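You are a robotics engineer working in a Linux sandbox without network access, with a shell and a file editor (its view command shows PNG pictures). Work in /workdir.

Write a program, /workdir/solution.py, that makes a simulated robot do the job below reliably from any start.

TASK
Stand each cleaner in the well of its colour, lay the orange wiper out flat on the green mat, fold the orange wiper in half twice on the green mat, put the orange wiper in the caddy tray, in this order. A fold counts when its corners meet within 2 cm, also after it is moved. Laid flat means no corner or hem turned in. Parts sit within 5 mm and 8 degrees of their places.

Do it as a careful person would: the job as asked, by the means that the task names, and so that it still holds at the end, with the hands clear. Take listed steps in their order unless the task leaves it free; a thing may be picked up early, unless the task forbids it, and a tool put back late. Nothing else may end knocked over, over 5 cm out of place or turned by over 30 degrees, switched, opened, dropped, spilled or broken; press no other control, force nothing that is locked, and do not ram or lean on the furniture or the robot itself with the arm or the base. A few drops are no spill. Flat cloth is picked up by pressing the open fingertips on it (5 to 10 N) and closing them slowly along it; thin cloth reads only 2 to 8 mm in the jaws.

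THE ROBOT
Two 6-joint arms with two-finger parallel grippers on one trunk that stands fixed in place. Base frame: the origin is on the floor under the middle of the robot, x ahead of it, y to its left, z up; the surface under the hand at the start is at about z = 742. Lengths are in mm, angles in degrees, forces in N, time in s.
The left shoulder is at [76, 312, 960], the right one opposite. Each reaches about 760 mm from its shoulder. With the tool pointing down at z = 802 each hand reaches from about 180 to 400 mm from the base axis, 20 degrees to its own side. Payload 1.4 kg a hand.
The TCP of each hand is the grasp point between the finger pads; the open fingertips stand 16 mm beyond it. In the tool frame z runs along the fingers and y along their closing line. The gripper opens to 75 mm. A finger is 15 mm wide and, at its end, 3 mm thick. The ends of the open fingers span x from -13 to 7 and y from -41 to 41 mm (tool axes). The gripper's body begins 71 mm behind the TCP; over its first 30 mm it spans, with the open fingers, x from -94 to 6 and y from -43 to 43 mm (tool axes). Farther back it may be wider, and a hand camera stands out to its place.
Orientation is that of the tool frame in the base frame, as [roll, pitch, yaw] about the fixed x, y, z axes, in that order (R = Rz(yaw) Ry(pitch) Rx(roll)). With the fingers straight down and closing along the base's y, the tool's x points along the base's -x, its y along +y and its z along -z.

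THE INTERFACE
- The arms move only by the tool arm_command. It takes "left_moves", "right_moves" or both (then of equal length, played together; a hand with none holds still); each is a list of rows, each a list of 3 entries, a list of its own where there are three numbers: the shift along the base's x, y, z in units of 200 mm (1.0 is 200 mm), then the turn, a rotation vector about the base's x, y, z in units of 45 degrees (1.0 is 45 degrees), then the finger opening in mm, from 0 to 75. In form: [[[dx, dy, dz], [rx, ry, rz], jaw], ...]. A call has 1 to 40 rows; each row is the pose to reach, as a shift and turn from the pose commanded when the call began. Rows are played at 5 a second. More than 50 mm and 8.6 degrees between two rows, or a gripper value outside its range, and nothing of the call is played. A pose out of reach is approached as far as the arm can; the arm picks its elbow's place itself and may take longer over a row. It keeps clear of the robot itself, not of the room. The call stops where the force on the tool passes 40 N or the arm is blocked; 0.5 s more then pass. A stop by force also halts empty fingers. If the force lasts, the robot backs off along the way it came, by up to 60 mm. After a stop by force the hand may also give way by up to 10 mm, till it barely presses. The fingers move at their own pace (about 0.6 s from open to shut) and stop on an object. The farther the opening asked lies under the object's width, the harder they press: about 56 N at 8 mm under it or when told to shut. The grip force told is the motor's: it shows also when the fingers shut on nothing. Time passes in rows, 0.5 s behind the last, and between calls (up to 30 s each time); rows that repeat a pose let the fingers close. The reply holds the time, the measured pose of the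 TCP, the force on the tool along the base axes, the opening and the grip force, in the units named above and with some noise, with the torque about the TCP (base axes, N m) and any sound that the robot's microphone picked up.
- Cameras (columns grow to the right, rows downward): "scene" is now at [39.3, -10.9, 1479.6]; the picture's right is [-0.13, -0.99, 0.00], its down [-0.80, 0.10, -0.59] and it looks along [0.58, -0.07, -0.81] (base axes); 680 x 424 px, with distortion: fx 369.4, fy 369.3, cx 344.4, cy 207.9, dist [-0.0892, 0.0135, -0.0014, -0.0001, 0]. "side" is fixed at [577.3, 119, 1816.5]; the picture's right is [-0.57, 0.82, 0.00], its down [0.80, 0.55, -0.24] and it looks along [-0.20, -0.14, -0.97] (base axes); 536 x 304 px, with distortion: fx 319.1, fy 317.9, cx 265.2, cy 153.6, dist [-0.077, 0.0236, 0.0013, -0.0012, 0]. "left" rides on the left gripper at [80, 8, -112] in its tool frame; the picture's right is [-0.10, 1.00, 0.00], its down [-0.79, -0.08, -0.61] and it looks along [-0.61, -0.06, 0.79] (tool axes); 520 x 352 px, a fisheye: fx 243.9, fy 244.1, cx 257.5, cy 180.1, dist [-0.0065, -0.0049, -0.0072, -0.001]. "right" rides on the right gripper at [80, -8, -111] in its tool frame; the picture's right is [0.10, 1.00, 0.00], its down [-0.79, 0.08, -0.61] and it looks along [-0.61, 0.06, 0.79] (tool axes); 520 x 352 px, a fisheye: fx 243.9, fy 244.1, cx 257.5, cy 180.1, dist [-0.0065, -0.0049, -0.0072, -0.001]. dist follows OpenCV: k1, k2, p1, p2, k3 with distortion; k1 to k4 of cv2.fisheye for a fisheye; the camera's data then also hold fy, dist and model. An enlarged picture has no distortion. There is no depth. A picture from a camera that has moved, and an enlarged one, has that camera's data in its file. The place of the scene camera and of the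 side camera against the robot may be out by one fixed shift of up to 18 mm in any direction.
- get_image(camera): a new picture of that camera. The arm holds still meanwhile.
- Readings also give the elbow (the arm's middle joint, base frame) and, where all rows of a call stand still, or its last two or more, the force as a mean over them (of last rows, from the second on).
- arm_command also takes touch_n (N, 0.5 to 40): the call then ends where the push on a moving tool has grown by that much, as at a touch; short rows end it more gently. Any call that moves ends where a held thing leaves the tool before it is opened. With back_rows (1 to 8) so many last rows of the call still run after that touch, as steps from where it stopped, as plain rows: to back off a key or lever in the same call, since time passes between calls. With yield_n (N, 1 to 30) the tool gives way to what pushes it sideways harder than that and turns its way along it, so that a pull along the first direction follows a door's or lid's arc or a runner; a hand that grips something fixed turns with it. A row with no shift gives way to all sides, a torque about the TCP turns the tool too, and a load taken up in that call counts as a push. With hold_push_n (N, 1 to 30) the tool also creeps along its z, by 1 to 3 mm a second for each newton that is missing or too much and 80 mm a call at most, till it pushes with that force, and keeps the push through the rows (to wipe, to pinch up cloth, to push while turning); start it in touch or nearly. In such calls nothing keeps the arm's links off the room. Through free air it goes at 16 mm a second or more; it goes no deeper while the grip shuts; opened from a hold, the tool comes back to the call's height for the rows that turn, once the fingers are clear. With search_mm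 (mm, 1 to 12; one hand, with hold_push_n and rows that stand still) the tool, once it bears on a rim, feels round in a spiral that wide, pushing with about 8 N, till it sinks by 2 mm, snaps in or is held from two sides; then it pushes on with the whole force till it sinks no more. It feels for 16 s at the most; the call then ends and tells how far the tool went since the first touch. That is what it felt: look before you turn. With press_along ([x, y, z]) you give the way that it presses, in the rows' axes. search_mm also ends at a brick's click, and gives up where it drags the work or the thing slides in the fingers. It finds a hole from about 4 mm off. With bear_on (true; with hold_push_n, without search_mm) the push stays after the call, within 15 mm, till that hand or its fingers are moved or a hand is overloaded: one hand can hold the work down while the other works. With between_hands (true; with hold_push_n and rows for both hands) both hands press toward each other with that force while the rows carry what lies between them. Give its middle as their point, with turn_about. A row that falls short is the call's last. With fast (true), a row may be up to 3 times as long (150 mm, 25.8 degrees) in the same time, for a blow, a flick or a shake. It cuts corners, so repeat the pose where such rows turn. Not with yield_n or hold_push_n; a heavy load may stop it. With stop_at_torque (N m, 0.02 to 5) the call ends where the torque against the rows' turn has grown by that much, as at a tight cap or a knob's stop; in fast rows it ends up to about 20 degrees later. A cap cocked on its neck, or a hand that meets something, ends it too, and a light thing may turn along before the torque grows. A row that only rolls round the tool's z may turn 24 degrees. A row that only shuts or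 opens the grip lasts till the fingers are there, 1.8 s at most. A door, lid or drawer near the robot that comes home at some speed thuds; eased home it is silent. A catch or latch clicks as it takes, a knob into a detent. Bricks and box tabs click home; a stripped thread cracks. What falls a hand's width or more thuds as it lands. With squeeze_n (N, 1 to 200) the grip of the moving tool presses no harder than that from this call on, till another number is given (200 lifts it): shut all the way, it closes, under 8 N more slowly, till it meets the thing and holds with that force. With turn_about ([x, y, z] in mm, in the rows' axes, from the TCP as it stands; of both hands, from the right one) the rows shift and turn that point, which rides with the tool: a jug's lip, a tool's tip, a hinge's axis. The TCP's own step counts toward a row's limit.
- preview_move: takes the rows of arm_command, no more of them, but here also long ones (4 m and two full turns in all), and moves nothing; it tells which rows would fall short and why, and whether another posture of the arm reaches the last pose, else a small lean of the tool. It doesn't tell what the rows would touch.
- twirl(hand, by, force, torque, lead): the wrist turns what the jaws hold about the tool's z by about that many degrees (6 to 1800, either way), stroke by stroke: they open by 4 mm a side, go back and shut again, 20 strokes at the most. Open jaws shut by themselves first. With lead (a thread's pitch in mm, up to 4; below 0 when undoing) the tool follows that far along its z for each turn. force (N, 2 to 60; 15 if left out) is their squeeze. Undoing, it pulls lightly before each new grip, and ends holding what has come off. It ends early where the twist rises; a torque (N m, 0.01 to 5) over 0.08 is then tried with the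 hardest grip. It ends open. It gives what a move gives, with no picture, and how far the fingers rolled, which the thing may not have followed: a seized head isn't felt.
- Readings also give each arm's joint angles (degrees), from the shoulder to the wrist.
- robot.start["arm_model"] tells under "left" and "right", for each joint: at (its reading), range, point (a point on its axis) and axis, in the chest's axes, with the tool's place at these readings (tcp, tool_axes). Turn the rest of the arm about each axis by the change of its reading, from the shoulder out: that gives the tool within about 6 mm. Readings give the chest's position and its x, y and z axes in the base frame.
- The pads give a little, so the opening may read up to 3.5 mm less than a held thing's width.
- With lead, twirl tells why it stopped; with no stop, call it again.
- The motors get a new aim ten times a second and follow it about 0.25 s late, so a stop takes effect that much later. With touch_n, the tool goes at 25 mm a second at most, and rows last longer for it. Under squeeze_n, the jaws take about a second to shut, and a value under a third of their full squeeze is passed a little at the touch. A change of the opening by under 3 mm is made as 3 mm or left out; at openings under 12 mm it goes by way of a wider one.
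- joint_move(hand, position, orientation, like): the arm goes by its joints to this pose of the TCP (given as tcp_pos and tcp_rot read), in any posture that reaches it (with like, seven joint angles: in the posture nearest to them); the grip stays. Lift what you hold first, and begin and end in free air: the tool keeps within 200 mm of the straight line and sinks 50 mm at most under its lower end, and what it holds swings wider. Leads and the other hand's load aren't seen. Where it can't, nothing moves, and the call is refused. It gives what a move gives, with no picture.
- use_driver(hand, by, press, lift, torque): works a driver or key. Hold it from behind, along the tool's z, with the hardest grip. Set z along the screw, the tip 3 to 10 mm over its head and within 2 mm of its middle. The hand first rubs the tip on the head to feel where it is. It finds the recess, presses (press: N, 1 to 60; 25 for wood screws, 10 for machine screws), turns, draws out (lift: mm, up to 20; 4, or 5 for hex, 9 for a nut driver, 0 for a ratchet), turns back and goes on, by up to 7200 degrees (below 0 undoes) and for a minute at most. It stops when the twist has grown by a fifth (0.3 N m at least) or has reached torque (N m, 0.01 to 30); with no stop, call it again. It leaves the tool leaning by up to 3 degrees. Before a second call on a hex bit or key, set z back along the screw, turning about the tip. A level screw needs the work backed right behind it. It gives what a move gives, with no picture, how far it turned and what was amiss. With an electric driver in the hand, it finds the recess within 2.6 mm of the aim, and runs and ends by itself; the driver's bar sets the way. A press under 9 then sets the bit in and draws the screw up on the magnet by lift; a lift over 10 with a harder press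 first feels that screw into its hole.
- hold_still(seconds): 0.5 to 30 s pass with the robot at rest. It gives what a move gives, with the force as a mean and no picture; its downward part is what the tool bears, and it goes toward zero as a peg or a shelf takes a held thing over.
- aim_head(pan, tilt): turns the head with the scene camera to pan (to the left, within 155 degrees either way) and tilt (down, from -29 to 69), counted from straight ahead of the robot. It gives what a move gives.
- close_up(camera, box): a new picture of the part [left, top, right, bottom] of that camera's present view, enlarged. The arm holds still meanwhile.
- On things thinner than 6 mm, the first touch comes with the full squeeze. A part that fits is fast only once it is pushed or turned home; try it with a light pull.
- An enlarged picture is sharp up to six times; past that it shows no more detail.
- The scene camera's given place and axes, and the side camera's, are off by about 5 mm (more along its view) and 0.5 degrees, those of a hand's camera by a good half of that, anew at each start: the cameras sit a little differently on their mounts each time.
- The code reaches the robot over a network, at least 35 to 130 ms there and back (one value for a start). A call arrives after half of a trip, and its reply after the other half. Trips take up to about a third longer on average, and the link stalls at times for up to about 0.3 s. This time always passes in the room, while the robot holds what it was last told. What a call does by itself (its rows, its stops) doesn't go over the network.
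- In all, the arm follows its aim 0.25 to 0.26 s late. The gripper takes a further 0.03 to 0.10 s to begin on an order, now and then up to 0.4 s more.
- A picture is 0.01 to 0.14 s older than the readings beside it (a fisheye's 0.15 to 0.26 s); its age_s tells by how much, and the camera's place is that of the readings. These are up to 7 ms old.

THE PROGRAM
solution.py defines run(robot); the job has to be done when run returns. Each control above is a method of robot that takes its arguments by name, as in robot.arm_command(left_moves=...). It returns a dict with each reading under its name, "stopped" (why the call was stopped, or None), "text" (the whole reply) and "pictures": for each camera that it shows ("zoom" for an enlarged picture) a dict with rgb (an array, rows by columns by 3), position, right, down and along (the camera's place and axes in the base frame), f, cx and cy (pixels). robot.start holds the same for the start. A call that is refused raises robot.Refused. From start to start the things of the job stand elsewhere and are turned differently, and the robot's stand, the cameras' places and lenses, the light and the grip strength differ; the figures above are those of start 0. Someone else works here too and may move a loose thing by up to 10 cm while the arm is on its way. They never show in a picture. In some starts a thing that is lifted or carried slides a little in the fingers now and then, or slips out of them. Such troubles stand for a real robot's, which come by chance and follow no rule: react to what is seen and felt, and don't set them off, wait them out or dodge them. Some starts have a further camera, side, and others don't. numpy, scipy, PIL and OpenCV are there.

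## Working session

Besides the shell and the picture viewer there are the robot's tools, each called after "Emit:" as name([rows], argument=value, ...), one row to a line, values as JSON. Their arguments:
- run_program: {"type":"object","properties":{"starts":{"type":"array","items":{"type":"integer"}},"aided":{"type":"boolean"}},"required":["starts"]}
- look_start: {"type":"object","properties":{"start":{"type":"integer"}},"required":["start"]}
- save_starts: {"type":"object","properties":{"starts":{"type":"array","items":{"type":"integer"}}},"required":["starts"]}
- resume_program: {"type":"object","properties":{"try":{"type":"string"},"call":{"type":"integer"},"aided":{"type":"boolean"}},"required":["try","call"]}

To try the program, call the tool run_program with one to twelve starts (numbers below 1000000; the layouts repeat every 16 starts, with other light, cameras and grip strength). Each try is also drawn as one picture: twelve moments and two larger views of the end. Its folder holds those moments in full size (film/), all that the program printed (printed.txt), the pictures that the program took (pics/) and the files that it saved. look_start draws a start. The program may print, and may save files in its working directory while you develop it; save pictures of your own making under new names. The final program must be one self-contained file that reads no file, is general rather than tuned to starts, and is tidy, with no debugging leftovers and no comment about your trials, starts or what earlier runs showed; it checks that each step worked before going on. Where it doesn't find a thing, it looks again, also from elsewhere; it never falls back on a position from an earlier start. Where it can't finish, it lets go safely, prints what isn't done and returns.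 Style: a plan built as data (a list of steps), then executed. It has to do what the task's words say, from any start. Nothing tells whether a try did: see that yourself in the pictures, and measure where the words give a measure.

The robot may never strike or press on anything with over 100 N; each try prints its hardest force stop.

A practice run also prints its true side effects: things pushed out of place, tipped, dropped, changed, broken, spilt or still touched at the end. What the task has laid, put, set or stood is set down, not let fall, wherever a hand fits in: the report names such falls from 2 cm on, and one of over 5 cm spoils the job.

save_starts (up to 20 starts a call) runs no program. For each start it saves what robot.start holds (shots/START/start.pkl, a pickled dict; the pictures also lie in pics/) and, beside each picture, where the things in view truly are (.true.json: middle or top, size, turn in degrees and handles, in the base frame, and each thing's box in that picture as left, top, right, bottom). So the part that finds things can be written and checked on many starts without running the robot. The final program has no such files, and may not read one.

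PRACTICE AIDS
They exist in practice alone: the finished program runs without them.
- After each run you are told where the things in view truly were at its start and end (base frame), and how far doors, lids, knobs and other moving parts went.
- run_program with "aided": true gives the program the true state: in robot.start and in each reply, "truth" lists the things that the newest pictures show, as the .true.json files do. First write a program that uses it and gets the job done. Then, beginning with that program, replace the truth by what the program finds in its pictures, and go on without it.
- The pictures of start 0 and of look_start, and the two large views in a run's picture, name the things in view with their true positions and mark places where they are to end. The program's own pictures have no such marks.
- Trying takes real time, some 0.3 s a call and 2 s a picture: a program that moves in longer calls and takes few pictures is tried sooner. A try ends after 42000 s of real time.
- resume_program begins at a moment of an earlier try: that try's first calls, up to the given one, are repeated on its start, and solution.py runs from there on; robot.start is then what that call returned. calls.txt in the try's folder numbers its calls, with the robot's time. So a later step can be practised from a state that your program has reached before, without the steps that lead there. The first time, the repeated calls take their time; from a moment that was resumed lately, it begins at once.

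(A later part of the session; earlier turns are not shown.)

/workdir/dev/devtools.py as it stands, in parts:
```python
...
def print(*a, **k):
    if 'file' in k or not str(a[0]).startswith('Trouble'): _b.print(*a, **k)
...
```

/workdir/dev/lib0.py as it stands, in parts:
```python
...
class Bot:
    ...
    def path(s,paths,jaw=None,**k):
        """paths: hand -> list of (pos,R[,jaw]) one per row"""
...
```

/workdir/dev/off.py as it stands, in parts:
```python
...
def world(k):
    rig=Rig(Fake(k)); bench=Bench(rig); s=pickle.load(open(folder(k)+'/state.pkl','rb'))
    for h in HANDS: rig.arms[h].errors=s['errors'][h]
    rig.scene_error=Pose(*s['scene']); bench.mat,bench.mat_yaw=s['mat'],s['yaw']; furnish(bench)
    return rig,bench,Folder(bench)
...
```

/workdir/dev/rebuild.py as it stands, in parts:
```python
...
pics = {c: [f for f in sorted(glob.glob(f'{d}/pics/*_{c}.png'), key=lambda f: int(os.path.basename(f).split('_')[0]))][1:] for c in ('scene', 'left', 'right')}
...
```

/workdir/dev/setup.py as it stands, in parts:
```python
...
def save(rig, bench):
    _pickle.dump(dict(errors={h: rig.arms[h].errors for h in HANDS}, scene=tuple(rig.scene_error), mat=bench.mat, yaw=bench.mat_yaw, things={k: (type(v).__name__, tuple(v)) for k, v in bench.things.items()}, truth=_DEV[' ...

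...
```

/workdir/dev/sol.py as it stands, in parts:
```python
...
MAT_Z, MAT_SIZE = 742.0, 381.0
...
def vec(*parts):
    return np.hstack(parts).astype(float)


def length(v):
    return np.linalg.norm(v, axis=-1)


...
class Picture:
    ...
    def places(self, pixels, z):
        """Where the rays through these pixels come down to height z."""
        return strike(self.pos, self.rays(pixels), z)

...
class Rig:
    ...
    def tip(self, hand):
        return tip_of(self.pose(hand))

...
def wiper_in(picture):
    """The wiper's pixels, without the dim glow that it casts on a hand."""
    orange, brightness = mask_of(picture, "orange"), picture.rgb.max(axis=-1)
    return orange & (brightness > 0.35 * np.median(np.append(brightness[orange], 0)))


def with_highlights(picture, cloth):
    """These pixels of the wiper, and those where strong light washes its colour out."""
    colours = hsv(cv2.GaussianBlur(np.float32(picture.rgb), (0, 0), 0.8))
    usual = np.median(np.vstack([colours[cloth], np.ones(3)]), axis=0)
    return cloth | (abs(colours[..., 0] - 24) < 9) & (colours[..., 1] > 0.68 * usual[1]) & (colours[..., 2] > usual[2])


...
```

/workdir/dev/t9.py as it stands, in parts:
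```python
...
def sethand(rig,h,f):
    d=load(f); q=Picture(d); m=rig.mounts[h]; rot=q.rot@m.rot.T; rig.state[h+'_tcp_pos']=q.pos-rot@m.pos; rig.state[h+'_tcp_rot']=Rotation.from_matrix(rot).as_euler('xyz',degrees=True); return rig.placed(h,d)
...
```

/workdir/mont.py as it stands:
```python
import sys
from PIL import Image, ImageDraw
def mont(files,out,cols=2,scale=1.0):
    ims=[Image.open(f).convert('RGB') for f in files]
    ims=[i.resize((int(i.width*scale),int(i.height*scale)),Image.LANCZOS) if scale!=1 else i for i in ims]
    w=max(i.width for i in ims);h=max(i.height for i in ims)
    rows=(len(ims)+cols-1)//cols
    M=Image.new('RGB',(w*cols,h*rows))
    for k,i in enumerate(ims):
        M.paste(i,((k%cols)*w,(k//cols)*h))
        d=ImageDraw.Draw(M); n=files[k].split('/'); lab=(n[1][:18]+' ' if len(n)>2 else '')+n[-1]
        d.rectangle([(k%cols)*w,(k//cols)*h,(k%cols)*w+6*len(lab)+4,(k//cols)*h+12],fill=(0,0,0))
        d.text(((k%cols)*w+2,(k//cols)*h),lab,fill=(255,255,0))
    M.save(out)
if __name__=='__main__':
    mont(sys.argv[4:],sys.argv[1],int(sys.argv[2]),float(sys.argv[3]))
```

```bash
cd /workdir; cat src/80_fold.py; cat dev/t12.py; cat dev/off.py
```

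```text
class Folder(Spreader):
    """Folding the flat wiper and putting it in the tray."""

    def __init__(self, bench):
        super().__init__(bench)
        self.aims = {"left": 0.0, "right": 0.0}
        self.lean, self.open_corner = 0.0, None

    def overhang(self, hand, ahead):
        """How much farther the wiper's edge runs ahead of the fingers that hold it than back from them."""
        picture = self.rig.look(hand)
        cloth = ndimage.binary_opening(with_highlights(picture, wiper_in(picture)), iterations=3)
        points = picture.places(np.argwhere(cloth)[:, ::-1], MAT_Z + 3) - self.rig.tip(hand)[:2]
        spans = np.sort(points[(abs(points @ leftward(ahead)) < 45) & (length(points) < 172)] @ ahead)
        if len(spans) < 200 or spans[-5] - spans[4] < 250:
            raise Trouble(f"the {hand} hand's camera does not show a whole, smooth edge")
        LOG('overhang', hand, spans[[4, -5]], spans[[4, -5]].sum()); SHOT(picture, 'over', extra=dict(place=self.rig.tip(hand), inward=-SIDE[hand] * leftward(ahead)))  #dev
        # The far hem is curled up and so looks farther, the more so on the left, where it was not bent back.
        return spans[4] + spans[-5] - (7 if hand == "left" else 3)

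    def take_middles(self, edges):
        """Pinch the side edges in their middles; a hand that misses aims better the next time."""
        ahead = leftward(unit(edges["right"] - edges["left"]))
        self.laid = False
        for depth in (9, 13, 17):
            if self.pinch(self.stances({
                    hand: Hold(edge + self.aims[hand] * ahead - depth * SIDE[hand] * leftward(ahead),
                               heading(ahead) - 90 * SIDE[hand], 3, 49, period=360, roll=-0.2 * (hand == "right"))
                    for hand, edge in edges.items() if not self.holds([hand])})):
                break
        if not self.holds():
            raise Trouble("the fingers have missed the wiper")
        overhangs = {hand: self.overhang(hand, ahead) for hand in HANDS}
        self.aims = {hand: np.clip(self.aims[hand] + 0.18 * np.clip(overhangs[hand], -25, 25), -8, 8) for hand in HANDS}
        LOG('AIMS', self.aims)  #dev
        if abs(overhangs["left"]) > 17.5 or abs(overhangs["right"]) > 13.5:
            raise Trouble("the fingers have missed the middle of the wiper")

    def fold_once(self):
        """Lift the wiper along its middle, so that its halves hang side by side, and draw it down onto the mat.

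        The right hand keeps its end of the crease for the next fold."""
        rig, corners, y = self.rig, self.outline().quad(0), self.bench.mat[1]
        # It is mostly the far hem that is curled and so looks short.
        self.take_middles({hand: near + (0.15 * length(far - near) + 0.35 * WIPER_SIZE) * unit(far - near)
                           for hand, (near, far) in (("left", corners[:1:-1]), ("right", corners[:2]))})
        gap, run = length(rig.tip("left") - rig.tip("right")), np.clip(self.bench.tray[0][0] - 245, 52, 70)
        leans = {hand: lean_of(rig.pose(hand)) for hand in HANDS}

        def leg(ahead, height, tilt=0):
            return {hand: Pose(vec(333 + ahead, np.clip(-200, y - 25, y + 12) + SIDE[hand] * gap / 2, MAT_Z + height),
                               turn([0, tilt, 0]) @ tool(-90 * SIDE[hand], leans[hand])) for hand in HANDS}

        self.lead([{hand: Pose(at_height(rig.tip(hand), MAT_Z + 160), rig.pose(hand).rot) for hand in HANDS},
                   leg(-125, 160), leg(-125, 138)], 22, self.HEM)
        rig.wait(0.6)
        JAWS(self, 'hang')  #dev
        if not self.holds():
            raise Trouble("the wiper has slipped out of the fingers")
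        self.lead([leg(-92, 115), leg(-43, 79, 8), leg(21, 27, 25), leg(run, 17, 25)], 22, self.HEM)
        JAWS(self, 'laid')  #dev
        self.last_held, self.lean = [rig.tip(hand)[:2] for hand in HANDS], leans["right"]
        self.leave_crease("left")

    def leave_crease(self, hand):
        tip, rot = self.rig.tip(hand), self.rig.pose(hand).rot
        self.rig.stand({hand: [15, 30]})
        self.lead([{hand: Pose(tip + shift, rot)} for shift in ([22, 0, 9], [30, 0, 53])], 20)
        self.bench.park(hand)

    def fold_again(self):
        """Lead the right end of the crease, low and on a half circle, to its left end: the fold rolls along behind it."""
        rig, corner, (goal, start) = self.rig, self.outline().quad(0)[3], self.last_held
        centre, radius, left = (goal + start) / 2, length(goal - start) / 2, unit(goal - start)

        def leg(swing, reach, height, tilt=-25):
            azimuth = heading(left) - swing
            return {"right": Pose(at_height(centre - reach * radius * toward(azimuth), MAT_Z + height),
                                  turn(vec(tilt * toward(azimuth), 0)) @ tool(azimuth, self.lean))}

        self.lead([leg(4, 1, 40, 5), leg(15, 0.97, 48, -15)] + [leg(swing, 0.95, 40) for swing in range(30, 151, 15)]
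                  + [leg(160, 0.98, 32), leg(169, 1, 22)], 16, (0, 1, 0))
        if not self.holds(["right"]):
            raise Trouble("the wiper has slipped out of the fingers")
        TAG('swung')  #dev
        # The upper corners still stand out over the hem. They move to the left as much as the crease moves ahead.
        offsets = (self.outline().points - corner) @ np.array([leftward(left), left]).T
        offsets = offsets[offsets[:, 0] > offsets[:, 0].max() - 12]
        short, long = np.clip(offsets[np.argmax(offsets.sum(axis=1))], (0, -65), (55, -5)) + [5, -6]
        LOG('short', short, 'long', long); HAND('right')  #dev
        end = shifted(rig.pose("right"), -vec((long + 1.06 * short) * left + short * leftward(left), 0))
        rig.settle({"right": self.bench.aloft("right", tip_of(end), end.rot)})
        VIEW(self, 'laid'); HAND('right')  #dev
        self.leave_crease("right")
        self.open_corner = corner

    def hold_down(self, place):
        self.hover(self.stances({"left": Hold(place, 0, 60, 10)}), 32)
        self.press(["left"], 5, 14)
        HAND('left', f'pressed {place}')  #dev

    def pat(self, places):
        for place in places:
            self.hold_down(place)
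            self.raise_hands(["left"], 40)
        self.bench.park("left")

    def press_corners(self):
        """Press the four corners down on each other, so that a curled one stays closer to the rest."""
        TAG('unpressed')  #dev
        shape = self.outline()
        self.pat(shape[shape.ends(0)[3]] + [(5, -7), (-3, 1)])

    def lip(self, hand):
        """The end of the hand's lower finger."""
        pose = self.rig.pose(hand)
        return pose.pos + pose.rot @ vec(0, SIDE[hand] * self.rig.width(hand) / 2, 16)

    @staticmethod
    def scoop(hand, place, height, way, roll=55, opening=30):
        """The pose that puts the lip over a place, with the hand rolled so that its fingers point one way."""
        rot = turn(vec(-roll * leftward(way), 0)) @ tool(heading(way) + 90 * SIDE[hand], 0)
        return Pose(at_height(place, MAT_Z + height) - rot @ vec(0, SIDE[hand] * opening / 2, 16), rot)

    def is_half(self):
        shape = self.outline()
        corners = shape.quad(0)
        sides, cuts = length(np.roll(corners, -1, axis=0) - corners), length(shape.nearest(corners) - corners)
        LOG('half?', sides, cuts)  #dev
        return (self.holds(["right"]) and 0.45 < shape.share < 0.53
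                and all(abs(sides - [150, 294, 147, 298]) < [11, 16, 10, 9]) and all(cuts[[0, 3]] < [12, 18]))

    def is_quarter(self):
        shape = self.outline()
        corners = shape.quad(0)
        sides, cuts = length(np.roll(corners, -1, axis=0) - corners), length(shape.nearest(corners) - corners)
        juts = [((corners[k] - shape.points) @ leftward(unit(corners[k - 3] - corners[k]))).max() for k in (2, 3)]
        LOG('quarter?', juts, sides, cuts, self.open_corner is not None and corners[3] - self.open_corner)  #dev
        return (self.open_corner is not None and length(corners[3] - self.open_corner) < 18
                and 0.22 < shape.share < 0.27 and abs(sides - 148).max() < 14 and cuts[3] < 11 and max(juts) < 8)

    def in_tray(self, picture, height):
        """The wiper's outline, were it so high over the tray's floor: how far ahead and to the left of its middle."""
        tray, yaw = self.bench.tray
        points = picture.places(outline(largest(wiper_in(picture))), FLOOR_Z + height)
        SHOT(picture, 'tray' if height > 9 else 'trail', extra=dict(mat=self.bench.mat, border=points, tray=self.bench.tray)); DIST('== tray 0.0' if height > 9 else 'trail', self.bench)  #dev
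        if len(points) < 40:
            raise Trouble("the wiper is not to be seen at the tray")
        return (points - tray) @ toward(yaw + vec(0, 90)).T

    def over_tray(self):
        tray, yaw = self.bench.tray
        return self.rig.look_at("scene", at_height(tray + 190 * toward(yaw + vec(45, 135, 225, 315)), FLOOR_Z))

    def is_stowed(self):
        return abs(self.in_tray(self.over_tray(), 20)).max() < 104

    def gather(self, edge, inward):
        """Slip the right hand's lip under the round crease, and shut the fingers on it."""
        rig, hand = self.rig, "right"
        self.bench.travel({hand: self.scoop(hand, edge - 16 * inward, 28, inward)}, {hand: 36})
        rig.settle({hand: self.scoop(hand, edge - 10 * inward, 12, inward, opening=36)})
        self.press([hand], 3)
        floor = self.lip(hand)[2] - 2.4
        self.slide({hand: edge + 11 * inward + (rig.tip(hand) - self.lip(hand))[:2]}, 3)
        jaws = [30, 24, 18, 13, 0, 0]
        track = [self.scoop(hand, edge + depth * inward, floor - MAT_Z + height, inward, opening=jaw)
                 for depth, height, jaw in zip((12, 13, 13, 13, 13, 13), (3, 4, 5, 6, 7, 7), jaws)]
        rig.play({hand: list(map(rig.arms[hand].told, track))}, {hand: jaws})

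    def stow(self):
        """Take the folded wiper by its last crease, swing it round and draw it over the rim into the tray."""
        rig, shape = self.rig, self.outline()
        corners = shape.quad(0)
        way = leftward(unit(corners[0] - corners[1]))
        edge = shape.nearest(corners[:2].mean(axis=0)) + 2 * way
        self.hold_down(shape[shape.ends(0)[3]] + [16, -24])  # or the fingers would draw the top layer in
        self.gather(edge, -way)
        self.raise_hands(["left"], 40)
        self.bench.park("left")
        rig.move({"right": self.scoop("right", edge - 8 * way, 14, -way, 15, 0)}, 10)
        PEEK(self, 'taken', 'right')  #dev
        if not self.holds(["right"]):
            raise Trouble("the fingers have missed the crease")
        (tray, yaw), rot = self.bench.tray, rig.pose("right").rot
        across, grip = toward(yaw + 90), rig.tip("right")[:2]
        pivot = grip + max(grip[1] - self.bench.mat[1] - 58, -100) * way + 12 * leftward(way)
        about = np.interp(tray[1], (200, 270), (169, 178)) + wrap(yaw - 90 - heading(way))  # as the wrist allows

        def draw(place, height, swivel=about):
            tip = vec(max(place[0], 289), place[1], MAT_Z + height)  # clear of the robot's own shelf
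            self.lead([{"right": Pose(tip, turn(min(swivel, about) * UP) @ rot)}], 16, (0, 0, 2.5))

        for swivel in range(0, 193, 24):
            draw(pivot + 113 * toward(heading(way) + swivel - 6), 16, swivel)
        for left, near, height in ((-135, 8, 40), (-35, 7, 48), (18, 5, 28), (43, 3, 14)):
            draw(tray + left * across + near * leftward(across), height)
            if height == 48: VIEW(self, 'tow', pivot + [0, 70 + 3 * height]); JAWS(self, 'tow'); HAND('right')  #dev
        more = min(-80 - self.in_tray(rig.look("right"), 6)[:, 1].min(), 22)
        LOG('> more', more); HAND('right', '> end')  #dev
        if more > 3:
            draw(tray + (43 + more) * across + 3 * leftward(across), 14)
        rig.stand({"right": [14, 26]})
        self.raise_hands(["right"], 50)
        self.bench.park("right")

    def press_in_tray(self):
        """The way over the rim loosens the corners: press them down again, as near to them as the hand has room."""
        (tray, yaw), points, outward = self.bench.tray, self.in_tray(self.over_tray(), 10), vec(1, -1)
        corner = points[np.argmax(points @ outward)]
        spots = [np.clip(corner - inset * outward, -most, most) for inset, most in ((20, 54), (4, 64))]
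        self.pat(tray + spots @ toward(yaw + vec(0, 90)))
__name__='x'; exec(open('/workdir/dev/t9.py').read())
k=273; rig,bench,w=world(k); P=pics(k); F=[f for i,f in enumerate(P) if ('left' in f[-9:] or 'right' in f[-10:]) and int(os.path.basename(f).split('_')[0])>230]; out=[]
for f in F[:-1]:
    h='left' if 'left' in f[-9:] else 'right'; p=sethand(rig,h,f); cloth=ndimage.binary_opening(wiper_in(p),iterations=3); ahead=vec(1,0)
    pts=p.places(np.argwhere(cloth)[:,::-1],MAT_Z+3)-rig.tip(h)[:2]; s=np.sort(pts[(abs(pts[:,1])<45)&(length(pts)<172)][:,0]); print(os.path.basename(f),s[[4,-5]])
    im=p.rgb.copy(); im[cloth^ndimage.binary_erosion(cloth)]=(0,255,255); n=f'/tmp/o{os.path.basename(f)}'; Image.fromarray(im).save(n); out+=([P[P.index(f)-1]] if h=='left' else [])+[n]
os.system('python mont.py v/m.png 5 0.7 '+' '.join(out))
for k in range(268,279):
    rig,bench,w=world(k); s=Outline(rig.placed('scene',load(stages(k)['quarter']))); w.outline=lambda:s; w.open_corner=s.quad(0)[3]; print(k,w.is_quarter(),end='; ')
# offline helpers on clean runs (state.pkl from rebuild.py)
import sys, glob, json, pickle, os
from PIL import Image
sys.path.insert(0,'/workdir/dev')
from fake import Fake
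exec(''.join(l for f in sorted(glob.glob('/workdir/src/*.py')) for l in open(f) if not l.rstrip().endswith('#dev')))
exec(open('/workdir/dev/setup.py').read())
np.set_printoptions(precision=1, suppress=True, linewidth=200)
def load(f): return dict(json.load(open(f[:-4] + '.json')), rgb=np.array(Image.open(f).convert('RGB')))
def folder(k): return [d for d in sorted(glob.glob(f'/workdir/runs/*_start{k}')) if os.path.exists(d+'/state.pkl')][0]
def pics(k): return sorted(glob.glob(folder(k)+'/pics/*.png'), key=lambda f: int(os.path.basename(f).split('_')[0]))
def world(k):
    rig=Rig(Fake(k)); bench=Bench(rig); s=pickle.load(open(folder(k)+'/state.pkl','rb'))
    for h in HANDS: rig.arms[h].errors=s['errors'][h]
    rig.scene_error=Pose(*s['scene']); bench.mat,bench.mat_yaw=s['mat'],s['yaw']; furnish(bench)
    return rig,bench,Folder(bench)
def stages(k):
    P=pics(k); i=max(i for i,f in enumerate(P[:-1]) if f.endswith('left.png') and P[i+1].endswith('right.png'))
    return dict(zip('flat left right half half2 swung unpressed quarter survey quarter2 trail tray tray2 end'.split(),P[i-1:]))
```

```bash
cd /workdir; ls -d runs/*146* ; for k in 281 284 291 283 289; do d=$(ls -d runs/*_start$k|tail -1); echo == $k $d; head -20 $d/printed.txt; ls $d/pics/*.png | xargs -n1 basename | sort -n | grep -E "left|right" | tr '\n' ' '; echo; done; cat dev/t9.py | head -20
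```

```text
runs/084_start146
runs/146_start280
runs/146_start281
runs/146_start282
runs/146_start283
runs/146_start284
runs/146_start285
runs/146_start286
runs/146_start287
runs/146_start288
runs/146_start289
runs/146_start290
runs/146_start291
== 281 runs/146_start281
Trouble: the right hand's camera does not show a whole, smooth edge.
000_left.png 000_right.png 012_left.png 014_left.png 016_left.png 019_left.png 021_left.png 023_left.png 028_right.png 031_right.png 033_right.png 035_right.png 038_right.png 040_right.png 047_left.png 093_left.png 138_left.png 180_left.png 374_left.png 375_right.png 422_left.png 423_right.png 601_left.png 602_right.png 660_right.png 
== 284 runs/146_start284
Trouble: the left hand's camera does not show a whole, smooth edge.
000_left.png 000_right.png 012_left.png 015_left.png 017_left.png 019_left.png 022_left.png 024_left.png 029_right.png 032_right.png 034_right.png 036_right.png 039_right.png 041_right.png 049_left.png 082_left.png 124_left.png 165_left.png 307_left.png 349_left.png 350_right.png 406_right.png 
== 291 runs/146_start291
Trouble: the right hand's camera does not show a whole, smooth edge.
Trouble: the right hand's camera does not show a whole, smooth edge.
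Not done: lay the wiper out flat on the mat.
Not done: fold the wiper in half.
Not done: fold the wiper in half again.
Not done: put the wiper in the tray.
Not done: press the wiper's corners together.
000_left.png 000_right.png 012_left.png 014_left.png 016_left.png 019_left.png 021_left.png 023_left.png 028_right.png 031_right.png 033_right.png 035_right.png 038_right.png 040_right.png 047_left.png 081_left.png 114_left.png 154_left.png 400_left.png 401_right.png 775_left.png 776_right.png 846_left.png 847_right.png 1155_left.png 1156_right.png 
== 283 runs/146_start283
Trouble: a move ended early: stopped in row 17 (left hand): the held thing left the tool; the commanded pose is now the measured one.
Trouble: a cleaner is not to be seen, or no hand has room to take it.
Trouble: a cleaner is not to be seen, or no hand has room to take it.
Trouble: a cleaner is not to be seen, or no hand has room to take it.
Trouble: a cleaner is not to be seen, or no hand has room to take it.
Trouble: a cleaner is not to be seen, or no hand has room to take it.
Trouble: a cleaner is not to be seen, or no hand has room to take it.
Trouble: a cleaner is not to be seen, or no hand has room to take it.
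Trouble: a cleaner is not to be seen, or no hand has room to take it.
Trouble: a cleaner is not to be seen, or no hand has room to take it.
Trouble: a cleaner is not to be seen, or no hand has room to take it.
Trouble: a cleaner is not to be seen, or no hand has room to take it.
Not done: stand each cleaner in the well of its colour.
Not done: lay the wiper out flat on the mat.
Not done: fold the wiper in half.
Not done: fold the wiper in half again.
Not done: put the wiper in the tray.
Not done: press the wiper's corners together.
000_left.png 000_right.png 013_left.png 015_left.png 017_left.png 020_left.png 022_left.png 024_left.png 029_right.png 032_right.png 034_right.png 036_right.png 039_right.png 041_right.png 048_left.png 081_left.png 123_left.png 147_left.png 192_left.png 198_left.png 205_left.png 209_left.png 228_left.png 235_left.png 254_left.png 261_left.png 267_left.png 271_left.png 289_left.png 296_left.png 315_left.png 323_left.png 329_left.png 333_left.png 351_left.png 357_left.png 376_left.png 382_left.png 389_left.png 393_left.png 410_left.png 417_left.png 424_left.png 429_left.png 447_left.png 453_left.png 460_left.png 466_left.png 483_left.png 489_left.png 509_left.png 515_left.png 
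== 289 runs/146_start289
Trouble: a move ended early: the left hand fell short.
Trouble: a move ended early: the left hand fell short.
000_left.png 000_right.png 012_left.png 014_left.png 016_left.png 019_left.png 021_left.png 023_left.png 028_right.png 031_right.png 033_right.png 035_right.png 038_right.png 040_right.png 047_left.png 090_left.png 125_right.png 175_left.png 500_left.png 501_right.png 561_right.png 
exec(open('/workdir/dev/off.py').read())
res=dict(zip(range(244,279),(8,13,8,24,11,26,13,9,8,11,15,19,13,18,26,14,22,11,15,None,11,29,13,11)))
def mm(shape):
    c=shape.quad(0); return length(np.roll(c,-1,axis=0)-c).round().astype(int), length(shape.nearest(c)-c).round().astype(int)
def sethand(rig,h,f):
    d=load(f); q=Picture(d); m=rig.mounts[h]; rot=q.rot@m.rot.T; rig.state[h+'_tcp_pos']=q.pos-rot@m.pos; rig.state[h+'_tcp_rot']=Rotation.from_matrix(rot).as_euler('xyz',degrees=True); return rig.placed(h,d)
if __name__=='__main__':
  for k in res:
    if not res[k]: continue
    rig,bench,w=world(k); S=stages(k); O=lambda n:Outline(rig.placed('scene',load(S[n])))
    f,h,q=O('flat'),O('half'),O('quarter'); P={hd:sethand(rig,hd,S[hd]) for hd in HANDS}; rig.look=lambda c:P[c]
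    c=f.quad(0); ahead=leftward(unit(c[:2].mean(0)-c[2:].mean(0)))
    hc=h.quad(0); sk=[round(float(wrap(heading(hc[1]-hc[0])-heading(hc[2]-hc[1])+90))),round(float(wrap(heading(hc[2]-hc[3])-heading(hc[2]-hc[1])+90)))]
    print(k,f'{res[k]:2d} | {f.share:.3f}',*mm(f),[round(w.overhang(hd,ahead)) for hd in HANDS],f'| {h.share:.3f}',*mm(h),sk,f'| {q.share:.3f}',mm(q)[1][3])
```

Emit:
save_starts(starts=[281,283,284,289,291])

```text
shots/281: start.pkl, pics/000_scene.true.json, pics/000_right.true.json, pics/000_left.true.json, pics/000_side.true.json
shots/283: start.pkl, pics/000_scene.true.json, pics/000_right.true.json, pics/000_left.true.json, pics/000_side.true.json
shots/284: start.pkl, pics/000_scene.true.json, pics/000_right.true.json, pics/000_left.true.json, pics/000_side.true.json
shots/289: start.pkl, pics/000_scene.true.json, pics/000_right.true.json, pics/000_left.true.json, pics/000_side.true.json
shots/291: start.pkl, pics/000_scene.true.json, pics/000_right.true.json, pics/000_left.true.json, pics/000_side.true.json
```

```bash
cd /workdir; (timeout 100 python dev/rebuild.py 146 291 & timeout 100 python dev/rebuild.py 146 281; wait; timeout 100 python dev/rebuild.py 146 284 & timeout 100 python dev/rebuild.py 146 289; wait) 2>&1 | tail -5
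cat > dev/t13.py <<'E'
__name__='x'; exec(open('/workdir/dev/t9.py').read())
out=[]
for k,ns in ((291,(400,401,775,776,846,847,1155,1156)),(281,(374,375,422,423,601,602)),(284,(307,349,350))):
  rig,bench,w=world(k); P=pics(k); F=[f for f in P if int(os.path.basename(f).split('_')[0]) in ns]
  for f in F:
    h='left' if 'left' in f[-9:] else 'right'; p=sethand(rig,h,f); cloth=ndimage.binary_opening(with_highlights(p,wiper_in(p)),iterations=3); ahead=vec(1,0)
    pts=p.places(np.argwhere(cloth)[:,::-1],MAT_Z+3)-rig.tip(h)[:2]; s=np.sort(pts[(abs(pts[:,1])<45)&(length(pts)<172)][:,0]); print(k,os.path.basename(f),s[[4,-5]])
    im=p.rgb.copy(); im[cloth^ndimage.binary_erosion(cloth)]=(0,255,255); n=f'/tmp/o{k}{os.path.basename(f)}'; Image.fromarray(im).save(n); out+=([P[P.index(f)-1]] if h=='left' else [])+[n]
    if k==284 and '307' in f: out+=[n]
os.system('python mont.py v/m.png 3 0.8 '+' '.join(out[:12]))
os.system('python mont.py v/m2.png 3 0.7 '+' '.join(out[12:]))
E
python dev/t13.py
```

```text
  -0.   -0.1  -0.9   3.1  -3.9]
[ 359.0778084  -238.36481021] [360.0, -245.0, 742.0] [-0.2 -0.7  0.2  1.   0.7 -4.5  5.7  1.8 -1.   0.2 -0.7 -0.1 -0.2  0.
  1.3  1.6  0.3]
[366.81953102 -35.00209178] [360.0, -45.0, 742.0] [ 0.3 -0.6  0.1 -1.  -1.1  3.2  1.  12.1  1.2  0.1 -0.8 -0.1 -0.  -0.
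 -0.9  3.3  3.2]
291 400_left.png [-128.   140.6]
291 401_right.png [-118.1  127.9]
291 775_left.png [-127.9  144.4]
291 776_right.png [-124.2  119.8]
291 846_left.png [-128.7  139. ]
291 847_right.png [-129.7  131.3]
291 1155_left.png [-138.5  127.2]
291 1156_right.png [-133.8  131.2]
281 374_left.png [-136.7  139.5]
281 375_right.png [-133.3  102. ]
281 422_left.png [-130.9  142.7]
281 423_right.png [-131.6  128.6]
281 601_left.png [-139.1  141.1]
281 602_right.png [-133.1  126.3]
284 307_left.png [-109.3  140.5]
284 349_left.png [-116.2  140.8]
284 350_right.png [-135.9  134.1]
```

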